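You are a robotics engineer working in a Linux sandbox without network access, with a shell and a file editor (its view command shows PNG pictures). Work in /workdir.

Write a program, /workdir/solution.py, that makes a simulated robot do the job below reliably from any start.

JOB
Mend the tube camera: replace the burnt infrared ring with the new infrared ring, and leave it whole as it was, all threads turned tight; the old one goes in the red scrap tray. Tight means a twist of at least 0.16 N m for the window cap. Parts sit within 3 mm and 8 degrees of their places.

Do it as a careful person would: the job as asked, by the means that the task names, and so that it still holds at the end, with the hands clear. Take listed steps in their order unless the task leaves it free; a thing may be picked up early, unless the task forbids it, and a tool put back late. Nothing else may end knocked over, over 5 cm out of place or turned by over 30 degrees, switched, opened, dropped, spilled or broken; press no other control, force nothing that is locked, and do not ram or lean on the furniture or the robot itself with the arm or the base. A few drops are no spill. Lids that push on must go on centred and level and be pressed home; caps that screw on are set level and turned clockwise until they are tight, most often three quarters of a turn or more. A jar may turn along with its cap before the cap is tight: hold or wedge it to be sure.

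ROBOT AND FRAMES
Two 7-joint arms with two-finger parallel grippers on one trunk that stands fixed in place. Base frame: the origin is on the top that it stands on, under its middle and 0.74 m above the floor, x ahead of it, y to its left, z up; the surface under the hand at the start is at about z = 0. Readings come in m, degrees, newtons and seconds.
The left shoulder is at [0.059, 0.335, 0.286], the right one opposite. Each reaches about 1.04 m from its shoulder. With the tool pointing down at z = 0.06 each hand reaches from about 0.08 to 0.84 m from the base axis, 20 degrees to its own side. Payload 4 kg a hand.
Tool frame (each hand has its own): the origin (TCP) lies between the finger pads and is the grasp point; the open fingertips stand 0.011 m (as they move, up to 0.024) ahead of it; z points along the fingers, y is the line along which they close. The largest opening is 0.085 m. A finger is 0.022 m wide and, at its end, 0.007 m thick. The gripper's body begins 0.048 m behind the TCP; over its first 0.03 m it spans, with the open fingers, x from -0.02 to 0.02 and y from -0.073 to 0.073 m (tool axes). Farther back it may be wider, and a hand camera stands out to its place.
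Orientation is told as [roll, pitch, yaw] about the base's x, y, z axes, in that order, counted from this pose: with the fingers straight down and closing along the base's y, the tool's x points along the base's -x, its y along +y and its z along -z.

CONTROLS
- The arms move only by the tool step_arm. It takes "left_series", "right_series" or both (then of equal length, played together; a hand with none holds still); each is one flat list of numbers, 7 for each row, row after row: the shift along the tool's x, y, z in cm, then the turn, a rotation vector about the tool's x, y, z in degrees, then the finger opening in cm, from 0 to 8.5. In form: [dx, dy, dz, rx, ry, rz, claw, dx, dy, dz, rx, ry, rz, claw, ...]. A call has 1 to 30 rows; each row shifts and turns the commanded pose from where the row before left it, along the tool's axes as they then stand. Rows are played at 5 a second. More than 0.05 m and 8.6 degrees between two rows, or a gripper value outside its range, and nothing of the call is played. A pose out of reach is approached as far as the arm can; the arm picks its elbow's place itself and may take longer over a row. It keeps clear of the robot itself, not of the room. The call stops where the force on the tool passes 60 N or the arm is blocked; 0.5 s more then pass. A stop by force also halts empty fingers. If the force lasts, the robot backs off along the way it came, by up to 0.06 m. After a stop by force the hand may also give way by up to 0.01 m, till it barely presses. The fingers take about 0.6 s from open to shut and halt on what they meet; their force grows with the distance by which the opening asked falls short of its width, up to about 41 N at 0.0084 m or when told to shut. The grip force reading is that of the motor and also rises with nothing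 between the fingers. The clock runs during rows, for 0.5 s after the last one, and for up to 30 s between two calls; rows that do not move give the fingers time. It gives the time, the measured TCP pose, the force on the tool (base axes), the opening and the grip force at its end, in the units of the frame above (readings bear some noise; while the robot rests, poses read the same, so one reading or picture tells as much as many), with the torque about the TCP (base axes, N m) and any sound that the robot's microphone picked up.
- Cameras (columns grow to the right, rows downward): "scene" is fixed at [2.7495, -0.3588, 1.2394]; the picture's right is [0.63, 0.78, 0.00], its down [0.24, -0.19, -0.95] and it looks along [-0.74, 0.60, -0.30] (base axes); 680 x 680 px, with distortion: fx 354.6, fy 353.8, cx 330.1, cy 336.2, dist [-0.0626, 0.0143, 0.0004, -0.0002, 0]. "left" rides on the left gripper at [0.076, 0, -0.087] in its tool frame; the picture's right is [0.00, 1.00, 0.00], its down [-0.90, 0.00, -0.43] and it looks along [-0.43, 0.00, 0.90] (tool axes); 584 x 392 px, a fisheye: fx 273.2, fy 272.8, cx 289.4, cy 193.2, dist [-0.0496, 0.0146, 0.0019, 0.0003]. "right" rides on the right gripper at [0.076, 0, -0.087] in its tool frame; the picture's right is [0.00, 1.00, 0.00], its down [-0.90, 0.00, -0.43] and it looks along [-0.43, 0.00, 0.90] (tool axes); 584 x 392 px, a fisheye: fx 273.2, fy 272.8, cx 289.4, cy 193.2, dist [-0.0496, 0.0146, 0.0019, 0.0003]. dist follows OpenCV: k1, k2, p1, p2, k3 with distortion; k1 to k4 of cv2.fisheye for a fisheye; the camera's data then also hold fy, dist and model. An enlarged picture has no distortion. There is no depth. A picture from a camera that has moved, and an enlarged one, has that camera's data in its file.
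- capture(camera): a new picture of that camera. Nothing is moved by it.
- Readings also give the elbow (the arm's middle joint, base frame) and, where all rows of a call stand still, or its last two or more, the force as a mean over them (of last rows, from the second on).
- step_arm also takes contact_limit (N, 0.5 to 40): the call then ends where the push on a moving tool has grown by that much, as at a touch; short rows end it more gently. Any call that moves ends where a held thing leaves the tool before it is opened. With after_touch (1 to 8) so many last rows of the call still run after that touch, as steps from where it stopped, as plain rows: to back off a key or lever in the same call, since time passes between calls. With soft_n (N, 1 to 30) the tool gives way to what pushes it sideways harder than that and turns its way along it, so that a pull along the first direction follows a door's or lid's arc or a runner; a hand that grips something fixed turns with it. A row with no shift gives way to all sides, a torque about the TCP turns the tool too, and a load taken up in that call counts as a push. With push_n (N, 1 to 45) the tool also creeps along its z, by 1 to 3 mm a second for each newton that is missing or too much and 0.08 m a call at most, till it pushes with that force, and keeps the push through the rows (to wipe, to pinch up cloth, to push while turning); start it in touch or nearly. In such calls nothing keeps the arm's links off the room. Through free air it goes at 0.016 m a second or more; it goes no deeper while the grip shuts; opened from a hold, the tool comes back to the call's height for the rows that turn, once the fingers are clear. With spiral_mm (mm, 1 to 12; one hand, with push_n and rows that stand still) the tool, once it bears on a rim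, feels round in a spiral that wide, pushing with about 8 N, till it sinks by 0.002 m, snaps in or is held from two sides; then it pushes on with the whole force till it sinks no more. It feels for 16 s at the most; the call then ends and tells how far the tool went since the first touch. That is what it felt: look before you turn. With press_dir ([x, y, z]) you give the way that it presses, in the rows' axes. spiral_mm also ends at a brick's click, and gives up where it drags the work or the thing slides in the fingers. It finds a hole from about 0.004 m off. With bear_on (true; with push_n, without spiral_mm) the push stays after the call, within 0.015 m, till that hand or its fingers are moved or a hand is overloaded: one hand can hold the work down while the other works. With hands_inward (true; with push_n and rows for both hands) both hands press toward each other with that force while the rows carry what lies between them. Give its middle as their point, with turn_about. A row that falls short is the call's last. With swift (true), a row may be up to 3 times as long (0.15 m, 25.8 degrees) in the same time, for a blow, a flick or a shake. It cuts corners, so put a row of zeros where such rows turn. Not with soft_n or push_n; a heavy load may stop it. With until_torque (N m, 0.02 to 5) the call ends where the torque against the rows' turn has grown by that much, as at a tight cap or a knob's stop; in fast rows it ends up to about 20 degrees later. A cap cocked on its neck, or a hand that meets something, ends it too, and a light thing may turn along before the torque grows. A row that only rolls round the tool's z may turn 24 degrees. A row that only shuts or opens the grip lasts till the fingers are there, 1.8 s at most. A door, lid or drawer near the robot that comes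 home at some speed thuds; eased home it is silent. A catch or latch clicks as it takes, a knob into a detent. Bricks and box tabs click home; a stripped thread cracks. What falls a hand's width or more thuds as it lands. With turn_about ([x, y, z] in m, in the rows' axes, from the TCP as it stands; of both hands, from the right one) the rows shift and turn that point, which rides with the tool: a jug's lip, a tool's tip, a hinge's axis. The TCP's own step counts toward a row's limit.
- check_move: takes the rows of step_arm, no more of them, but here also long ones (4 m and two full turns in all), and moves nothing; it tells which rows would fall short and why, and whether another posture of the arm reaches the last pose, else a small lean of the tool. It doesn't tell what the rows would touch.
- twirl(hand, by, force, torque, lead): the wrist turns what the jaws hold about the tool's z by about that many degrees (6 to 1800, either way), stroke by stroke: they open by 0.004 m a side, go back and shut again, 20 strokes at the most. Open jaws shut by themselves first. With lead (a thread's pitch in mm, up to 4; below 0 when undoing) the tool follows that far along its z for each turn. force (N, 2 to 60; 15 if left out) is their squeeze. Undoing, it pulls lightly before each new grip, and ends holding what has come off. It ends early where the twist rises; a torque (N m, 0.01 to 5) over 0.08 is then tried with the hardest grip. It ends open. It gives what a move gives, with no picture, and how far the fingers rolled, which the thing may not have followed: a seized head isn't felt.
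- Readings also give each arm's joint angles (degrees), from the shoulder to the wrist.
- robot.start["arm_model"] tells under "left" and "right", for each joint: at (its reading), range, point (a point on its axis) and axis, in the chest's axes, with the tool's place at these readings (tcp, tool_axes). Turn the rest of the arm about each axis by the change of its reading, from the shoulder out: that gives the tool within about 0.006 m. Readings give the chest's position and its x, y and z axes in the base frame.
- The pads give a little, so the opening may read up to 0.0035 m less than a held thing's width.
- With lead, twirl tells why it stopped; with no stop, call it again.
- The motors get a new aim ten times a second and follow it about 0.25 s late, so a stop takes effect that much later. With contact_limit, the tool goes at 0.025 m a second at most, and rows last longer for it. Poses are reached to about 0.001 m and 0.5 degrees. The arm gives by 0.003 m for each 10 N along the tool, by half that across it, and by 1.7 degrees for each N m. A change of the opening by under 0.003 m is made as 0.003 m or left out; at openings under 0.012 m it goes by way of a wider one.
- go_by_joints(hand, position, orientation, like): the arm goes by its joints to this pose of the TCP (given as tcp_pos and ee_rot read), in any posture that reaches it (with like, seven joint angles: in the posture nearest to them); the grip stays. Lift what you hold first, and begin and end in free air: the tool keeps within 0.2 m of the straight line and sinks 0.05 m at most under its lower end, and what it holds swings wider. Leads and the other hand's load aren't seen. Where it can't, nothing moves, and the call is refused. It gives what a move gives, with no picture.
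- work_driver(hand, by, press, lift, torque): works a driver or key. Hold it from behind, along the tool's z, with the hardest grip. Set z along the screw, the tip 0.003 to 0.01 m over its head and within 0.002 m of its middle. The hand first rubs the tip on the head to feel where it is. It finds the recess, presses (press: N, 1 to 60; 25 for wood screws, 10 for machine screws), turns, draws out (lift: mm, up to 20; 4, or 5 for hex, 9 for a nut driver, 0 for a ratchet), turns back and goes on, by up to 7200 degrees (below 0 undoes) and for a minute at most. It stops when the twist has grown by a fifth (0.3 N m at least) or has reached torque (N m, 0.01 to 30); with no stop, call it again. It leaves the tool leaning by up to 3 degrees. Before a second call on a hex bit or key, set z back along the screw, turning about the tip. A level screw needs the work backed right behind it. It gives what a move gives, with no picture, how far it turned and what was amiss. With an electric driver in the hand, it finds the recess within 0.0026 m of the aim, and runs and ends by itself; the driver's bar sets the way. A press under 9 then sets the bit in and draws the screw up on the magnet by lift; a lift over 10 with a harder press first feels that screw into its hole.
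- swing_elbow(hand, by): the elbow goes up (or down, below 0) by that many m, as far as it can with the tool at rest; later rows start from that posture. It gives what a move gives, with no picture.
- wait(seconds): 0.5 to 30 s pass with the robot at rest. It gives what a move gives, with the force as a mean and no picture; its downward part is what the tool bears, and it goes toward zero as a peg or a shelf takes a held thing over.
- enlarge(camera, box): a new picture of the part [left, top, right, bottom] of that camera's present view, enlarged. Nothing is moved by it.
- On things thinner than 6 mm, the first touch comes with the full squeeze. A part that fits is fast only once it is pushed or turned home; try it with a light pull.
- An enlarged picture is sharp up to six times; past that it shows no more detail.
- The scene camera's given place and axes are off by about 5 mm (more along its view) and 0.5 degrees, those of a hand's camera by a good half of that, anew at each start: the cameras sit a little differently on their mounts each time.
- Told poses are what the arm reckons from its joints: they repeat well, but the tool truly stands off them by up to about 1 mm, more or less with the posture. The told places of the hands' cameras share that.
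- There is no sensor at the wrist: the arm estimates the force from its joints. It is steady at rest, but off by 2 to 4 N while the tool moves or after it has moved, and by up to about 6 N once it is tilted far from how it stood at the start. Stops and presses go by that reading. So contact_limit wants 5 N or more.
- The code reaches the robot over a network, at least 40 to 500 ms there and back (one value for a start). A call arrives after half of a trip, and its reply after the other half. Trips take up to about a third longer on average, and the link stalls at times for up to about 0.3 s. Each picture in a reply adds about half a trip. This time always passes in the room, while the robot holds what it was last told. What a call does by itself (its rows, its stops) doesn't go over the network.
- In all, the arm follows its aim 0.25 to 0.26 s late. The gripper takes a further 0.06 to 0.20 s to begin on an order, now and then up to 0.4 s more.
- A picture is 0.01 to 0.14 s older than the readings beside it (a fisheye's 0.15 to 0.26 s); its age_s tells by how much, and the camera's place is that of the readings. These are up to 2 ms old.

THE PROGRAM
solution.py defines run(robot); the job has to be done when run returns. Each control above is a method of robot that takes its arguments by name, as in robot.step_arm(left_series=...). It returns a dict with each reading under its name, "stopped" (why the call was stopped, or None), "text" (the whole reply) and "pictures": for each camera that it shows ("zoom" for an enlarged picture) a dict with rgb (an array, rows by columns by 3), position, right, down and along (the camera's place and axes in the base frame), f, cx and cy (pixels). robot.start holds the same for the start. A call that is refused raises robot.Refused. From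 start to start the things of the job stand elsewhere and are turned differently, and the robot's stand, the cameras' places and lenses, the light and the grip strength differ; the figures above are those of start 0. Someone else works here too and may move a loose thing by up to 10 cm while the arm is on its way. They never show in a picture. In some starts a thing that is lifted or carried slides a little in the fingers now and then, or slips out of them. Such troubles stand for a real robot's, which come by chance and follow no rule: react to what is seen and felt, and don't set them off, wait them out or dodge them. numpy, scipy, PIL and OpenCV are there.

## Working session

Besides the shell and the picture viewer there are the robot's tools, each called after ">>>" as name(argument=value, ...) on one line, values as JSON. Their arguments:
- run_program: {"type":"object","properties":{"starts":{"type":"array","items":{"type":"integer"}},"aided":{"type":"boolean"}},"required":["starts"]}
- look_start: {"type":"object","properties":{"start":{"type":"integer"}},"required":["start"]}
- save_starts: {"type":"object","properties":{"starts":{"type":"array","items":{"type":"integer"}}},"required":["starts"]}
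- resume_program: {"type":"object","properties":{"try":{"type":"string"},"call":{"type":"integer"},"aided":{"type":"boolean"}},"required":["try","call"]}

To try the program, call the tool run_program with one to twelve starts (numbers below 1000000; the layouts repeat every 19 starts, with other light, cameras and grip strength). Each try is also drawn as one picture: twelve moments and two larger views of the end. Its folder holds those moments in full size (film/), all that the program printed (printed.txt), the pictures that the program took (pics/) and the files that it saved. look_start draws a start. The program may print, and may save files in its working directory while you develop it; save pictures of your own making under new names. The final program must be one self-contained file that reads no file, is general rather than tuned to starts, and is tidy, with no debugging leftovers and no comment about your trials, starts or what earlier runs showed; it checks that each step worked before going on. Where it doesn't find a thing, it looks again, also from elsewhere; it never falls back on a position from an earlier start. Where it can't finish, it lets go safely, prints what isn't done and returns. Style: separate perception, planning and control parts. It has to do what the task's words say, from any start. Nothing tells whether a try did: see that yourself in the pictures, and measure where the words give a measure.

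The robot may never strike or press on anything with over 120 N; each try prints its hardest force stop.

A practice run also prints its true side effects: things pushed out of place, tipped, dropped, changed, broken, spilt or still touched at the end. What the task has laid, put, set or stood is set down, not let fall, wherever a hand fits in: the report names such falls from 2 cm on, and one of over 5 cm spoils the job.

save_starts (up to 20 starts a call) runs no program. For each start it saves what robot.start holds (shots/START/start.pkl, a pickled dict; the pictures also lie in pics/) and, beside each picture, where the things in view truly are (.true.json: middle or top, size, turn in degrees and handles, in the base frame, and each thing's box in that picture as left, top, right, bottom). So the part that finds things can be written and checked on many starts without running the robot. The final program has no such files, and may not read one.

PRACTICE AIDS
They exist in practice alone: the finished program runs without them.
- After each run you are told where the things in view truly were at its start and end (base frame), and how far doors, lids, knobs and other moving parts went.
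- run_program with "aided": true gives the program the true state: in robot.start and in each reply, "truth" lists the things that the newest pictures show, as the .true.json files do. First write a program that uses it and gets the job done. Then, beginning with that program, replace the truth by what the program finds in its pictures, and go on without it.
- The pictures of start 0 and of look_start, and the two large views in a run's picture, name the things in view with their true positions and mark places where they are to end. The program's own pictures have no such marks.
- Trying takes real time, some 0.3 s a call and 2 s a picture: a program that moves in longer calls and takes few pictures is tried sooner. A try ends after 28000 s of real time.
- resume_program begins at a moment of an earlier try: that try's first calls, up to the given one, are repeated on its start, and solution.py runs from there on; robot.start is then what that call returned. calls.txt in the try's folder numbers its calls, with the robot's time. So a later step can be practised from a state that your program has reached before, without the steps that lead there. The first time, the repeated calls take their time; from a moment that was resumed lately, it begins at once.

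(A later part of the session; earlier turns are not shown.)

View /workdir/pics/m1.png

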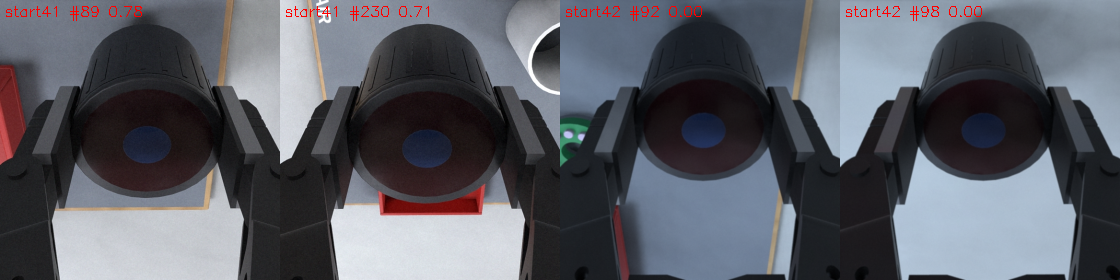

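```bash
cd /workdir && cat build.sh && wc -l src/* && cat src/a_head.py src/b_perc.py
```

```text
#!/bin/sh
cd /workdir; cat src/a_head.py src/b_perc.py src/c_plan.py src/d_ctrl.py src/e_job.py > solution.py
for p in "$@"; do cat dev/$p.py >> solution.py; done
python3 -m py_compile solution.py && wc -l solution.py
   94 src/a_head.py
  284 src/b_perc.py
  189 src/c_plan.py
  189 src/d_ctrl.py
  542 src/e_job.py
 1298 total
"""Mend the tube camera.

The right hand holds the camera's body from the side. The left hand takes off
the sun shade, the window cap, the lens collar and the lamp diffuser, lays the
burnt infrared ring in the scrap tray, and builds the camera up again round the
new ring. Lengths are in metres and angles in degrees, in the base frame.
"""
from dataclasses import dataclass

import cv2
import numpy as np
from scipy.optimize import least_squares
from scipy.spatial.transform import Rotation

MM = 0.001
UP = np.array([0.0, 0.0, 1.0])


# =============================================================================
# The things of the job
# =============================================================================

@dataclass(frozen=True)
class Part:
    """A round part that stands on its foot. Its place is the middle of that foot."""
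    name: str
    radius: float
    height: float
    seat: float            # its foot over the tube camera's foot, when built in
    circles: tuple         # edges that show: (radius, height, "all", "near" or "far" half)
    face: tuple            # (radius, height) of a circle on which it has its tint
    tint: str
    bite: float = 0.0      # the fingertips over its foot, when it is held
    squeeze: float = 0.0   # by how much the opening asked falls short of its width
    lamps: bool = False    # it bears the circle of lamps or of their windows


RING_CIRCLES = ((20.5 * MM, 8 * MM, "all"), (7.5 * MM, 8 * MM, "all"))
SHADE = Part("sun shade", 29.5 * MM, 64 * MM, 70 * MM,
             ((29.5 * MM, 64 * MM, "all"), (26.8 * MM, 64 * MM, "all")),
             (28.2 * MM, 64 * MM), "light", 39 * MM, 12 * MM)
CAP = Part("window cap", 26 * MM, 43 * MM, 80 * MM,
           ((22 * MM, 43 * MM, "all"), (8.15 * MM, 43 * MM, "all"), (26 * MM, 42 * MM, "far")),
           (23.5 * MM, 43 * MM), "dark", 18 * MM, 7 * MM)
COLLAR = Part("lens collar", 12.5 * MM, 11 * MM, 108 * MM,
              ((12.5 * MM, 11 * MM, "all"), (12.5 * MM, 0.0, "near"), (8.5 * MM, 11 * MM, "far")),
              (10.5 * MM, 11 * MM), "dark", 2.5 * MM, 4 * MM)
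DIFFUSER = Part("lamp diffuser", 20.5 * MM, 9 * MM, 99 * MM,
                ((20.5 * MM, 9 * MM, "all"), (7.5 * MM, 9 * MM, "all")),
                (19.3 * MM, 9 * MM), "light", 2 * MM, 6 * MM, True)
OLD_RING = Part("burnt infrared ring", 20.5 * MM, 11 * MM, 88 * MM, RING_CIRCLES,
                (9.5 * MM, 8 * MM), "brown", 2 * MM, 6 * MM, True)
NEW_RING = Part("new infrared ring", 20.5 * MM, 11 * MM, 88 * MM, RING_CIRCLES,
                (9.5 * MM, 8 * MM), "green", 2 * MM, 6 * MM, True)
LENS = Part("lens", 6.6 * MM, 0.0, 116 * MM, ((4.1 * MM, 0.0, "all"),), (2.5 * MM, 0.0), "any")
TUBE = Part("tube camera", 43 * MM, 134 * MM, 0.0, (), (), "any")

BODY_WIDTH = 51 * MM        # of the tube camera, where it is held
BODY_GRIP_HEIGHT = 47 * MM
THREAD_PITCH = 1.5 * MM
THREAD_LENGTH = 4.5 * MM
BOARD_TOP = 9 * MM          # things stand on the job board, or on the table at 0
TRAY_SIZE = (0.10, 0.11)
TRAY_HEIGHT = 22 * MM
LAMP_RADIUS = 15 * MM
LAMP_COUNT = 12


class Trouble(Exception):
    """A step did not work out."""


class Slipped(Trouble):
    """The part that was carried has left the fingers."""


def heading(degrees):
    """Level unit vectors at these angles from the base's x."""
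    a = np.radians(degrees)
    return np.stack([np.cos(a), np.sin(a), np.zeros_like(a)], axis=-1)


def at_height(point, z):
    return np.array([point[0], point[1], z])


def gap(a, b):
    """Level distance between points."""
    return np.linalg.norm(np.asarray(a)[..., :2] - np.asarray(b)[..., :2], axis=-1)


def wrap(angle, period=360.0):
    return (angle + period / 2) % period - period / 2


# =============================================================================
# Perception
# =============================================================================

class View:
    """A picture of a hand's camera, plain (fisheye) or enlarged (pinhole)."""

    def __init__(self, picture, mount_error=0.0):
        self.image = cv2.GaussianBlur(np.asarray(picture["rgb"], np.float32), (0, 0), 0.7)
        self.eye = np.asarray(picture["position"], float) + mount_error
        self.axes = np.array([picture["right"], picture["down"], picture["along"]], float)
        self.focal = (picture["f"], picture.get("fy", picture["f"]))
        self.middle = (picture["cx"], picture["cy"])
        self.fisheye = picture["dist"] if picture.get("model") == "fisheye" else None

    def colours(self, points):
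        """The colours in which an array (rows, columns, 3) of points shows; black outside."""
        u, v = project(points, self.eye, self.axes, self.focal, self.middle, self.fisheye)
        return cv2.remap(self.image, u.astype(np.float32), v.astype(np.float32), cv2.INTER_LINEAR)

    def plan(self, xs, ys, z):
        """The picture as a map of the level plane at height z: rows along x, columns along y."""
        x, y = np.meshgrid(xs, ys, indexing="ij")
        return self.colours(np.dstack([x, y, np.full_like(x, z)]))

    def unsquash(self, direction, share):
        """Have a thing that is squeezed to a share of its width along a direction show in its own shape."""
        self.axes = self.axes @ (np.eye(3) + (share - 1) * np.outer(direction, direction))

    def onto_level(self, point, z):
        """Where the line of sight through a point meets the height z."""
        return self.eye + (point - self.eye) * (z - self.eye[2]) / (point[2] - self.eye[2])


def project(points, eye, axes, focal, middle, fisheye):
    q = (points - eye) @ axes.T
    if fisheye is None:
        scale = 1 / np.maximum(q[..., 2], 1e-6)
    else:
        r = np.hypot(q[..., 0], q[..., 1]) + 1e-12
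        t = np.arctan2(r, q[..., 2])
        scale = t * np.polyval([*fisheye[::-1], 1.0], t * t) / r
    return middle[0] + focal[0] * q[..., 0] * scale, middle[1] + focal[1] * q[..., 1] * scale


@dataclass
class Fix:
    """Where a part was seen."""
    foot: np.ndarray
    axis: np.ndarray
    support: float         # the share of its edges that showed
    lamp_angle: float = 0.0


def circle_angles(view, foot, side, count):
    """Directions, in degrees, of the part of a circle that shows from this view."""
    if side == "all":
        return np.linspace(0, 360, count, endpoint=False)
    to_eye = view.eye - foot
    middle = np.degrees(np.arctan2(to_eye[1], to_eye[0])) + (0 if side == "near" else 180)
    return middle + np.linspace(-70, 70, max(count * 2 // 5, 4))


def slopes(plan, blur):
    """Relative change of each colour from cell to cell, along x and along y."""
    tone = cv2.GaussianBlur(np.log(plan + 25), (0, 0), blur)
    return np.gradient(tone, axis=0), np.gradient(tone, axis=1)


def outline_match(view, part, xs, ys, z, circles):
    """For each cell of a map: how well edges follow the part's circles if its foot is there."""
    cell = xs[1] - xs[0]
    reach = int(part.radius / cell) + 2
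    wide_xs = xs[0] + cell * np.arange(-reach, len(xs) + reach)
    wide_ys = ys[0] + cell * np.arange(-reach, len(ys) + reach)
    middle = np.array([xs.mean(), ys.mean(), z])
    total, count = 0.0, 0
    for height in {circle[1] for circle in circles}:
        gx, gy = slopes(view.plan(wide_xs, wide_ys, z + height), 1.0)
        strength = (gx * gx + gy * gy).sum(axis=2) + 0.03 ** 2
        field = ((gx * gx - gy * gy).sum(axis=2) / strength, 2 * (gx * gy).sum(axis=2) / strength)
        kernels = np.zeros((2, 2 * reach + 1, 2 * reach + 1), np.float32)
        for radius, _, side in (circle for circle in circles if circle[1] == height):
            angles = circle_angles(view, middle, side, int(12 * radius / cell))
            i, j = np.rint(reach + heading(angles)[:, :2] * radius / cell).astype(int).T
            for kernel, weights in zip(kernels, heading(2 * angles).T):
                np.add.at(kernel, (i, j), weights)
            count += len(angles)
        total = total + sum(cv2.filter2D(f, -1, k) for f, k in zip(field, kernels))
    return total[reach:-reach, reach:-reach] / count


def edge_points(view, foot, frame, circle, width):
    """The strongest edge across a circle, all along it: (points, whether each is a true edge)."""
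    radius, height, side = circle
    angles = circle_angles(view, foot, side, int(np.clip(radius / (0.25 * MM), 32, 96)))
    out, along = heading(angles) @ frame.T, heading(angles + 90) @ frame.T
    step = 0.1 * MM
    across = np.arange(-width - 2 * step, width + 2.5 * step, step)
    lines = foot + height * frame[:, 2] + out[:, None] * (radius + across)[None, :, None]
    profile = np.mean([view.colours(lines + s * MM * along[:, None]) for s in (-0.5, -0.25, 0, 0.25, 0.5)], axis=0)
    profile = cv2.GaussianBlur(profile, (9, 1), 1.3, borderType=cv2.BORDER_REPLICATE)
    change = np.linalg.norm(profile[:, 2:] - profile[:, :-2], axis=2)
    rows, peak = np.arange(len(angles)), 1 + change[:, 1:-1].argmax(axis=1)
    before, top, after = (change[rows, peak + k] for k in (-1, 0, 1))
    bend = np.minimum(before - 2 * top + after, -1e-6)
    shift = across[peak + 1] + step * np.clip(0.5 * (before - after) / bend, -0.5, 0.5)
    real = (top >= np.maximum(before, after)) & (top > 0.018 * (profile.mean(axis=(1, 2)) + 25))
    return foot + height * frame[:, 2] + out * (radius + shift)[:, None], real


def fit_part(view, part, foot, free_height=True, free_lean=False):
    """Refine a part's place, and if asked its lean, until its circles lie on the picture's edges."""
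    free = np.array([True, True, free_height, free_lean, free_lean])
    state = np.array([*(foot / MM), 0.0, 0.0])

    def unpack(values):
        full = state.copy()
        full[free] = values
        return full[:3] * MM, Rotation.from_rotvec([full[3], full[4], 0], degrees=True).as_matrix()

    def misses(values, rays, radii, heights):
        place, frame = unpack(values)
        middles = place + heights[:, None] * frame[:, 2] - view.eye
        hits = rays * ((middles @ frame[:, 2]) / (rays @ frame[:, 2]))[:, None]
        return (np.linalg.norm(hits - middles, axis=1) - radii) / MM

    support = 0.0
    for width in (1.3 * MM, 1.0 * MM, 0.7 * MM):
        found = [edge_points(view, *unpack(state[free]), circle, width) for circle in part.circles]
        real = np.concatenate([flags for _, flags in found])
        if real.sum() < 12:
            return Fix(foot, UP, 0.0)
        rays = np.concatenate([points for points, _ in found])[real] - view.eye
        sizes = np.concatenate([[circle[:2]] * len(flags) for circle, (_, flags) in zip(part.circles, found)])[real]
        result = least_squares(misses, state[free], args=(rays, *sizes.T), loss="cauchy", f_scale=0.15)
        state[free] = result.x
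        support = np.sum(np.abs(result.fun) < 0.28) / len(real)
    place, frame = unpack(state[free])
    return Fix(place, frame[:, 2], support)


def has_tint(view, part, foot):
    """Whether a part's face shows in that part's colour, if it stands there."""
    around = heading(np.linspace(0, 360, 60, endpoint=False))[None]
    top = foot + part.face[1] * UP
    face = np.median(view.colours(top + around * part.face[0])[0], axis=0) + 10
    ground = np.percentile(view.colours(top + around * (part.radius + 12 * MM))[0].mean(axis=1), 70) + 10
    red, green, blue = np.log(face)
    grey, brightness = abs(red - green) < 0.12, face.mean() / ground
    return {"green": green - red > 0.18 and green > blue, "brown": 0.07 < red - green < 0.7, "any": True,
            "dark": grey and brightness < 0.85, "light": grey and brightness > 0.5}[part.tint]


def lamp_angle(view, part, foot):
    """Direction of one of the evenly spaced lamps (or their windows) on a ring."""
    angles = np.arange(0, 360, 2.0)
    top = foot + part.height * UP
    face = np.median(view.colours(foot + part.face[1] * UP + heading(angles)[None] * part.face[0])[0], axis=0)
    unlike = np.linalg.norm(view.colours(top + heading(angles)[None] * LAMP_RADIUS)[0] - face, axis=1)
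    wave = np.sum(np.minimum(unlike, np.percentile(unlike, 75)) * np.exp(1j * LAMP_COUNT * np.radians(angles)))
    return np.degrees(np.angle(wave)) / LAMP_COUNT


def measure_part(view, part, guess, spread, rise, likely_level=False):
    """A part's place in an enlarged picture, up to spread aside and rise over or under the guess; or None.

    With likely_level it may also lean, but is taken to be level at the guess's height unless it clearly is not.
    """
    cell = 0.5 * MM
    steps = np.arange(-spread, spread + cell / 2, cell)
    top = guess + part.height * UP
    layers = int(np.ceil(rise / (0.03 * (view.eye[2] - top[2]))))
    starts = []
    for z in guess[2] + np.linspace(-rise, rise, 2 * layers + 1):
        middle = view.onto_level(top, z + part.height)
        match = outline_match(view, part, middle[0] + steps, middle[1] + steps, z, part.circles)
        i, j = np.unravel_index(match.argmax(), match.shape)
        starts.append(np.array([middle[0] + steps[i], middle[1] + steps[j], z]))
    fits = [(0.0, fit_part(view, part, start, rise > 0)) for start in starts]
    if likely_level:
        fits += [(-0.08, fit_part(view, part, fit.foot, True, True)) for _, fit in fits]
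        fits = [entry for entry in fits if gap(entry[1].foot, guess) < spread + 3 * MM]
        fits.append((0.08, fit_part(view, part, starts[layers], False)))
    fix = max(fits, key=lambda entry: entry[0] + entry[1].support)[1]
    if fix.support < 0.5 or not has_tint(view, part, fix.foot):
        return None
    if part.lamps:
        fix.lamp_angle = lamp_angle(view, part, fix.foot)
    return fix


TABLE_XS = np.arange(0.28, 0.76, MM)
TABLE_YS = np.arange(-0.42, 0.46, MM)


def likely_places(view, part, z, count=3):
    """The places in a wide picture that look most like the part with its foot at height z."""
    circles = [circle for circle in part.circles if circle[2] == "all"]
    if part is CAP:
        circles.append((CAP.radius, CAP.height, "all"))
    match = outline_match(view, part, TABLE_XS, TABLE_YS, z, circles)
    peaks = np.argwhere((match == cv2.dilate(match, np.ones((25, 25)))) & (match > 0.25))
    places = []
    for i, j in sorted(peaks, key=lambda peak: -match[tuple(peak)])[:40]:
        foot = np.array([TABLE_XS[i], TABLE_YS[j], z])
        if has_tint(view, part, foot):
            places.append((match[i, j], foot))
    return places[:count]


@dataclass
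class Tray:
    middle: np.ndarray     # of its rim
    turn: float            # direction of its long sides


def find_tray(view, tolerance):
    """The red patch that has the tray's size, to within a share of tolerance."""
    z = BOARD_TOP + TRAY_HEIGHT
    tone = np.log(view.plan(TABLE_XS, TABLE_YS, z) + 10)
    red = (tone[..., 0] - tone[..., 1] > 0.4) & (tone[..., 1] - tone[..., 2] < 0.2)
    red = cv2.morphologyEx(red.astype(np.uint8), cv2.MORPH_OPEN, np.ones((3, 3)))
    red = cv2.morphologyEx(red, cv2.MORPH_CLOSE, np.ones((9, 9)))
    best = None
    for contour in cv2.findContours(red, cv2.RETR_EXTERNAL, cv2.CHAIN_APPROX_NONE)[0]:
        (j, i), (width, length), angle = cv2.minAreaRect(contour)
        error = np.abs(np.sort([width, length]) * MM / TRAY_SIZE - 1).max()
        if error < tolerance and cv2.contourArea(contour) > 0.5 * width * length:
            tolerance = error
            best = Tray(np.array([TABLE_XS[0] + i * MM, TABLE_YS[0] + j * MM, z]),
                        90 - angle if width > length else -angle)
    return best


def bare_ground(view):
    """A map of where the view shows plain grey board or table, with no edge and nothing on it."""
    plan = view.plan(TABLE_XS, TABLE_YS, BOARD_TOP / 2)
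    gx, gy = slopes(plan, 2.5)
    tone = cv2.GaussianBlur(np.log(plan + 10), (0, 0), 1.5)
    taken = np.sqrt((gx * gx + gy * gy).sum(axis=2)) > 0.016
    taken |= (tone[..., 0] - tone[..., 2] > 0.18) | (tone.mean(axis=2) < np.log(72))
    return cv2.dilate(taken.astype(np.uint8), np.ones((7, 7))) == 0


class Eye:
    """The camera of a hand."""

    def __init__(self, hand):
        self.hand = hand
        picture = hand.robot.start["pictures"][hand.side]
        self.size = np.array(picture["rgb"].shape[1::-1])
        self.model = View(picture)
        self.offset = hand.measured_axes.T @ (self.model.eye - hand.position)
        self.axes = self.model.axes @ hand.measured_axes
        self.mount_error = np.zeros(3)      # in the tool's axes

    def take(self, control, key, **arguments):
        self.hand.call("wait", seconds=0.5)
        picture = self.hand.call_camera(control, **arguments)[key]
        return View(picture, self.hand.measured_axes @ self.mount_error)

    def wide(self):
        return self.take("capture", self.hand.side)

    def close(self, middle, radius):
        """An enlarged view of a level disc, or None if that is out of sight."""
        tool = self.hand.measured_axes
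        rim = middle + radius * heading(np.arange(0, 360, 30))
        pixels = np.array(project(rim, self.hand.position + tool @ self.offset, self.axes @ tool.T,
                                  self.model.focal, self.model.middle, self.model.fisheye))
        centre = (pixels.min(axis=1) + pixels.max(axis=1)) / 2
        if np.any(centre < 0) or np.any(centre > self.size):
            return None
        half = np.clip(np.ptp(pixels, axis=1).max() / 2, 48, self.size.min() / 2)
        centre = np.clip(centre, half, self.size - half)
        return self.take("enlarge", "zoom", box=[int(v) for v in (*(centre - half), *(centre + half))])

    def measure(self, part, guess, spread, rise, likely_level=False):
        view = self.close(guess + part.height * UP, part.radius + spread + rise)
        if view and part is self.hand.load:
            view.unsquash(self.hand.measured_axes[:, 1], min((self.hand.width + 0.7 * MM) / (2 * part.radius), 1.0))
        return view and measure_part(view, part, guess, spread, rise, likely_level)
```

```bash
cd /workdir && cat src/c_plan.py src/d_ctrl.py
```

```text
# =============================================================================
# Planning
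# =============================================================================

FULL_OPENING = 85 * MM
WORK_YAW = 90.0             # at the tube camera: the hand's camera looks past the holding hand
YAWS = np.arange(-30.0, 291.0, 10.0)
WRIST_HEIGHT = 0.31         # over the TCP, with the fingers down
WRIST_REACH = 0.725         # from the shoulder
PARKING_REACH = 0.675
PULL_REACHES = (0.635, 0.59, 0.55)      # from the shoulder: the nearer, the harder the arm can pull
SPOTS = np.array([(x, y, BOARD_TOP) for x in TABLE_XS[130::6] for y in TABLE_YS[::6]])
VIEWPOINTS = (((0.47, 0.05, 0.30), 0.0), ((0.58, 0.08, 0.28), 180.0), ((0.55, 0.27, 0.28), 180.0),
              ((0.52, 0.20, 0.26), 270.0), ((0.50, -0.06, 0.26), 180.0), ((0.46, 0.0, 0.26), 90.0))


def fingertip_reach(opening):
    """How far the fingertips stand ahead of the TCP; they swing forward as they shut."""
    swing = np.sqrt(57.1 ** 2 - (37.6 - (FULL_OPENING - opening) / MM / 2) ** 2) - 43
    return (11 + 0.922 * swing) * MM


def hang(part):
    """How far a held part's foot is under the TCP."""
    return part.bite + fingertip_reach(2 * part.radius)


def wide_opening(part):
    return min(2 * part.radius + 16 * MM, FULL_OPENING)


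def downward(yaw):
    """The tool's axes with the fingers straight down."""
    return np.column_stack([-heading(yaw), heading(yaw + 90), -UP])


def sideways():
    """The tool's axes for holding the body: fingers along the base's y and a little down, camera on top."""
    fingers = np.array([0.0, np.cos(np.radians(8)), -np.sin(np.radians(8))])
    closing = np.array([1.0, 0.0, 0.0])
    return np.column_stack([np.cross(closing, fingers), closing, fingers])


def hand_discs(opening):
    """A downward hand as upright cylinders: rows of tool x, tool y, radius, lower end over the TCP."""
    finger = [(opening / 2 + 0.005, 0.0125, -fingertip_reach(opening)), (opening / 2 + 0.016, 0.019, -0.005),
              (0.052, 0.022, 0.03)]
    return np.array([(0.0, sign * y, radius, low) for sign in (-1, 1) for y, radius, low in finger]
                    + [(0.0, 0.0, 0.03, 0.048), (0.0, 0.0, 0.048, 0.075), (0.085, 0.0, 0.028, 0.065),
                       (0.06, 0.0, 0.05, 0.12), (-0.05, 0.0, 0.025, 0.09)])


def clearance(tcp, yaw, opening, obstacles):
    """The least level gap between a downward hand and obstacles: rows of x, y, radius, top."""
    discs = hand_discs(opening)
    places = tcp + discs[:, :2] @ downward(yaw)[:, :2].T
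    gaps = gap(places[:, None], obstacles[None]) - discs[:, 2:3] - obstacles[:, 2]
    return np.min(gaps, where=obstacles[:, 3] + 4 * MM > tcp[2] + discs[:, 3:4], initial=1.0)


def spare_room(places, radius, obstacles):
    """For each place: the least level gap between a circle round it and the obstacles."""
    obstacles = np.array(obstacles)
    return (gap(places[:, None], obstacles[None]) - obstacles[:, 2] - radius).min(axis=1)


def on_map(cells, places):
    """What a map of the bench holds at these places."""
    i, j = np.rint((places[:, :2] - (TABLE_XS[0], TABLE_YS[0])) / MM).astype(int).T
    return cells[np.clip(i, 0, len(TABLE_XS) - 1), np.clip(j, 0, len(TABLE_YS) - 1)]


def gap_to_way(points, start, end):
    """Level distance of points from the straight way between two places."""
    way = (end - start)[:2]
    share = np.clip((points[:, :2] - start[:2]) @ way / max(way @ way, 1e-9), 0, 1)
    return gap(points, start[:2] + share[:, None] * way)


class Scene:
    """What is known of the bench, and the choices that follow from it."""

    def __init__(self, shoulder):
        self.shoulder = shoulder
        self.tube = None                    # the middle of its foot
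        self.tube_held = False
        self.built_in = [OLD_RING, DIFFUSER, COLLAR, CAP, SHADE]
        self.loose = {}                     # part: the middle of its foot
        self.tray = None
        self.bare = np.zeros((len(TABLE_XS), len(TABLE_YS)), bool)

    def seat(self, part):
        return self.tube + part.seat * UP

    def tube_top(self):
        return self.tube[2] + max(part.seat + part.height for part in [LENS, *self.built_in])

    def tube_obstacles(self):
        """The tube camera and the hand that holds it."""
        if self.tube is None:
            return []
        x, y, z = self.tube
        rows = [(x, y, TUBE.radius, z + 0.01), (x, y, SHADE.radius, self.tube_top())]
        if self.tube_held:
            rows += [(x + aside, y - back, radius, z + top) for aside, back, radius, top in (
                (-0.035, 0.0, 0.02, 0.065), (0.035, 0.0, 0.02, 0.065), (-0.05, 0.04, 0.028, 0.075),
                (0.05, 0.04, 0.028, 0.075), (0.0, 0.105, 0.035, 0.16), (0.0, 0.11, 0.06, 0.11),
                (0.0, 0.19, 0.06, 0.15), (0.0, 0.28, 0.07, 0.18))]
        return rows

    def part_obstacles(self, but=None):
        return [(*foot[:2], part.radius, foot[2] + part.height) for part, foot in self.loose.items() if part is not but]

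    def tray_obstacles(self):
        if self.tray is None:
            return []
        shares = np.linspace(-0.5, 0.5, 9)
        rim = [(a, b) for a in shares for b in shares if 0.5 in (abs(a), abs(b))]
        sides = heading(self.tray.turn + np.array([90, 0])) * np.array(TRAY_SIZE)[:, None]
        return [(x, y, 2 * MM, z) for x, y, z in self.tray.middle + np.array(rim) @ sides]

    def obstacles(self, but=None):
        """Everything that a hand has to keep clear of, with the leaflet at the near end of the bench."""
        leaflet = [(TABLE_XS[0], y, 0.03, 0.1) for y in np.arange(-0.36, 0.37, 0.04)]
        return np.array(self.tube_obstacles() + self.part_obstacles(but) + self.tray_obstacles() + leaflet)

    def in_reach(self, tcp):
        return np.linalg.norm(tcp + WRIST_HEIGHT * UP - self.shoulder, axis=-1) <= WRIST_REACH

    def nearest_in_reach(self, tcp):
        inward = at_height(self.shoulder - tcp, 0.0) / gap(self.shoulder, tcp)
        return next(point for point in tcp + np.arange(0, 0.5, 0.005)[:, None] * inward if self.in_reach(point))

    def safe_height(self, start, end):
        """The height over which fingers and load pass clear of everything between two places."""
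        obstacles = np.array(self.tube_obstacles()).reshape(-1, 4)
        near = gap_to_way(obstacles, start, end) < obstacles[:, 2] + 0.06
        loose_top = BOARD_TOP + (TUBE.height if self.tube is None else SHADE.height)
        return np.max(obstacles[near, 3], initial=loose_top) + 12 * MM

    def best_yaw(self, part, foot, preferred, bumps=()):
        """The yaw nearest to the preferred one at which the open hand has room round a part."""
        obstacles = np.vstack([self.obstacles(but=part), *bumps])
        tcp = foot + hang(part) * UP
        return max(YAWS, key=lambda yaw: min(clearance(tcp, yaw, wide_opening(part), obstacles), 15 * MM)
                   - 3 * MM * abs(yaw - preferred) / 180)

    def pulling_axes(self):
        """The tool's axes for pulling at the shade: leaning back spares the shoulder of a stretched arm."""
        x, y, _ = self.tube - self.shoulder
        lean = Rotation.from_euler("y", np.interp(np.hypot(x, y), (0.52, 0.62), (0.0, 30.0)), degrees=True)
        return downward(np.degrees(np.arctan2(y, x)) + 180) @ lean.as_matrix()

    def mark(self, spot, radius, bare):
        x, y = np.meshgrid(TABLE_XS, TABLE_YS, indexing="ij")
        self.bare[np.hypot(x - spot[0], y - spot[1]) < radius] = bare

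    def parking_spot(self, part):
        """The nearest place on bare, even ground that leaves room for the hand, away from the holding arm."""
        room = cv2.distanceTransform(np.pad(self.bare, 1).astype(np.uint8), cv2.DIST_L2, 5)[1:-1, 1:-1] * MM
        spots = SPOTS[(on_map(room, SPOTS) > part.radius + 8 * MM) & (gap(SPOTS, self.shoulder) < PARKING_REACH)]
        if len(spots) == 0:
            raise Trouble(f"there is no free place for the {part.name}")
        things, rim = self.part_obstacles(but=part) + self.tube_obstacles(), self.tray_obstacles()
        wanted = [0.055 if max(top, part.height) > 0.04 else 0.035 for *_, top in things] + [0.035] * len(rim)
        spare = np.minimum(spare_room(spots, part.radius + np.array(wanted), things + rim),
                           spots[:, 1] - self.tube[1] + 0.03)
        return spots[np.argmax(20 * np.minimum(spare, 0) - gap(spots, self.tube))]

    def tube_spot(self, reach):
        """A place for the tube camera, as near to that reach as a short and clear way over even ground leads."""
        self.mark(self.tube, TUBE.radius + 12 * MM, True)
        evenness = cv2.blur(self.bare.astype(np.float32), (76, 76))
        spots = SPOTS[gap(SPOTS, self.tube) < 0.18]
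        low = self.part_obstacles() + self.tray_obstacles()
        clear = spare_room(spots, 0.08, self.part_obstacles() + [(*self.tray.middle[:2], 0.04, 0.0)]) > 0
        for share in (0.25, 0.5, 0.75, 1.0):
            way = self.tube + share * (spots - self.tube)
            clear &= on_map(evenness, way) > 0.8
            for back, radius in ((0.0, TUBE.radius + 8 * MM), (0.06, 0.07), (0.12, 0.06), (0.2, 0.06)):
                clear &= spare_room(way - back * heading(90), radius, low) > 0
        spots = np.vstack([spots[clear], self.tube])
        return spots[np.argmin(8 * np.maximum(gap(spots, self.shoulder), reach) + gap(spots, self.tube))]

    def in_tray(self, point):
        inside = np.abs(heading(self.tray.turn + np.array([90, 0])) @ (point - self.tray.middle))
        return bool(np.all(inside < np.array(TRAY_SIZE) / 2 - OLD_RING.radius / 2))


# =============================================================================
# Control
# =============================================================================

TOUCH_FORCE = 6.0           # N
GIVE = 0.7 * MM             # of a stretched arm, up or down, for each newton


class Hand:
    """An arm with its gripper. Rows are steps from the pose last told, so it keeps track of that aim."""

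    def __init__(self, robot, side):
        self.robot, self.side, self.reply = robot, side, robot.start
        self.aim, self.axes = self.position, self.measured_axes
        self.opening = min(self.width, FULL_OPENING)
        self.load = None
        self.partner = None     # the other hand
        self.snaps = 0          # that were heard during its calls

    def reading(self, name):
        return np.array(self.reply[f"{self.side}_{name}"])

    @property
    def position(self):
        return self.reading("tcp_pos")

    @property
    def measured_axes(self):
        return Rotation.from_euler("xyz", self.reading("ee_rot"), degrees=True).as_matrix() @ downward(0.0)

    @property
    def width(self):
        return float(self.reading("grip_width"))

    @property
    def force(self):
        return self.reading("ft_force")

    def call(self, control, **arguments):
        self.reply = self.partner.reply = getattr(self.robot, control)(**arguments)
        self.snaps += any("heard" in line and "snap" in line for line in self.reply["text"].splitlines())
        if self.reply["stopped"]:
            self.partner.aim = self.partner.position        # a stop halts both arms where they are
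        return self.reply["stopped"]

    def call_camera(self, control, **arguments):
        return getattr(self.robot, control)(camera=self.side, **arguments)["pictures"]

    def track(self):
        """Draw the aim toward the readings of an unloaded arm: a little, or all the way if it is clearly off."""
        if np.linalg.norm(self.force) > TOUCH_FORCE:
            return
        shift = self.position - self.aim
        turn = Rotation.from_matrix(self.measured_axes @ self.axes.T).as_rotvec(degrees=True)
        self.aim = self.aim + shift * (1.0 if np.linalg.norm(shift) > 2.5 * MM else 0.25)
        turn = turn * (1.0 if np.linalg.norm(turn) > 1.5 else 0.25)
        self.axes = Rotation.from_rotvec(turn, degrees=True).as_matrix() @ self.axes

    def play(self, rows, **options):
        series = [float(value) for row in rows for value in (*row, self.opening * 100)]
        return self.call("step_arm", **{f"{self.side}_series": series}, **options)

    def move(self, position, axes=None, step=0.04, **options):
        """Go straight to a pose. Returns why the move was stopped, or None."""
        shift = position - self.aim
        turn = Rotation.from_matrix(self.axes.T @ (self.axes if axes is None else axes)).as_rotvec(degrees=True)
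        count = int(np.ceil(max(np.linalg.norm(shift) / step, np.linalg.norm(turn) / 8, 1)))
        stopped = None
        for first in range(0, count, 30):
            rows = []
            for _ in range(min(30, count - first)):
                rows.append([*(self.axes.T @ shift / count * 100), *(turn / count)])
                self.aim = self.aim + shift / count
                self.axes = self.axes @ Rotation.from_rotvec(turn / count, degrees=True).as_matrix()
            stopped = self.play(rows, **options)
            if stopped:
                self.aim = self.aim + shift * ((self.position - self.aim) @ shift) / max(shift @ shift, 1e-12)
                break
        self.track()
        if self.load and not self.holds():
            part, self.load = self.load, None
            raise Slipped(f"the {part.name} slipped out of the fingers")
        return stopped

    def glide(self, position, axes=None, step=0.04):
        """A move through free air."""
        stopped = self.move(position, axes, step)
        if not stopped and np.linalg.norm(self.position - position) > 3 * MM:
            stopped = self.move(position, axes, step)
        if stopped or np.linalg.norm(self.position - position) > 8 * MM:
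            raise Trouble(f"the {self.side} hand fell short of its goal ({stopped})")

    def get_ready(self):
        """Go to the waiting place, in the arm's usual posture whichever posture it starts from."""
        position, yaw, posture = self.READY
        try:
            self.call("go_by_joints", hand=self.side, position=position, orientation=[0, 0, yaw], like=posture)
            self.aim, self.axes = self.position, self.measured_axes
        except self.robot.Refused:
            self.glide(np.array(position), downward(yaw))

    def feel(self, position, step=3 * MM):
        """Go slowly toward a position, up to a touch. Returns whether it touched."""
        return self.move(position, step=step, contact_limit=TOUCH_FORCE) is not None

    def grip(self, opening):
        self.opening = opening
        self.play([[0] * 6] * 3)

    def holds(self):
        return self.reading("grasp_force") > 1.0 and self.width > 0.015

    def release(self, opening):
        self.load = None
        self.grip(opening)
        self.track()


class Worker(Hand):
    """The left hand, which works from above."""

    READY = ([0.47, 0.05, 0.30], 0.0, [25, 28, -12, 72, 5, 80, 140])

    def __init__(self, robot):
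        super().__init__(robot, "left")

    @property
    def yaw(self):
        """Counted on through whole turns, by the last joint."""
        rough = 145 - self.reading("joint angles")[6]
        return rough + wrap(np.degrees(np.arctan2(-self.axes[1, 0], -self.axes[0, 0])) - rough)

    @property
    def droop(self):
        """How far the fingers, or what they hold, reach under the TCP."""
        return hang(self.load) + 5 * MM if self.load else fingertip_reach(self.opening)

    def go(self, position, yaw):
        start, start_yaw = self.aim, self.yaw
        legs = int(abs(yaw - start_yaw) // 170) + 1
        for share in np.arange(1, legs + 1) / legs:
            self.glide(start + share * (position - start), downward(start_yaw + share * (yaw - start_yaw)))

    def push(self, force):
        """Press down with that force, then ease off."""
        self.play([[0] * 6] * 20, push_n=force)
        for _ in range(8):
            if self.force[2] < 3:
                break
            self.move(self.aim + 0.7 * GIVE * self.force[2] * UP, step=3 * MM)
        self.aim = at_height(self.aim, self.position[2])

    def twirl(self, by, **options):
        """Turn the held cap along its thread. Returns why that ended, or None if it is to go on."""
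        stopped = self.call("twirl", hand=self.side, by=by, lead=float(np.sign(by) * THREAD_PITCH / MM), **options)
        self.track()
        self.opening = min(self.width, FULL_OPENING)
        return stopped


class Holder(Hand):
    """The right hand, which holds the tube camera's body from the side."""

    READY = ([0.44, -0.36, 0.28], -90.0, [-15, 12, -10, 97, 2, 70, 85])

    def __init__(self, robot):
        super().__init__(robot, "right")

    def place_for(self, tube, back=0.0, up=0.0):
        return tube + np.array([0.0, -4 * MM - back, BODY_GRIP_HEIGHT + up])

    def regrip(self):
        """Let the body stand freely, and take hold of it anew. Returns whether it is between the fingers."""
        self.release(BODY_WIDTH + 12 * MM)
        self.aim, self.axes = self.position, self.measured_axes
        self.move(at_height(self.aim, BOARD_TOP + BODY_GRIP_HEIGHT), sideways())
        return self.clasp()

    def clasp(self):
        self.grip(0.0)
        return abs(self.width - BODY_WIDTH) < 4 * MM

    def withdraw(self):
        """Open, and go back and up, clear of the body."""
        self.release(FULL_OPENING)
        self.move(self.aim + np.array([0.0, -0.08, 5 * MM]), step=0.015)
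        self.move(self.aim + np.array([0.0, -0.06, 0.09]))
```

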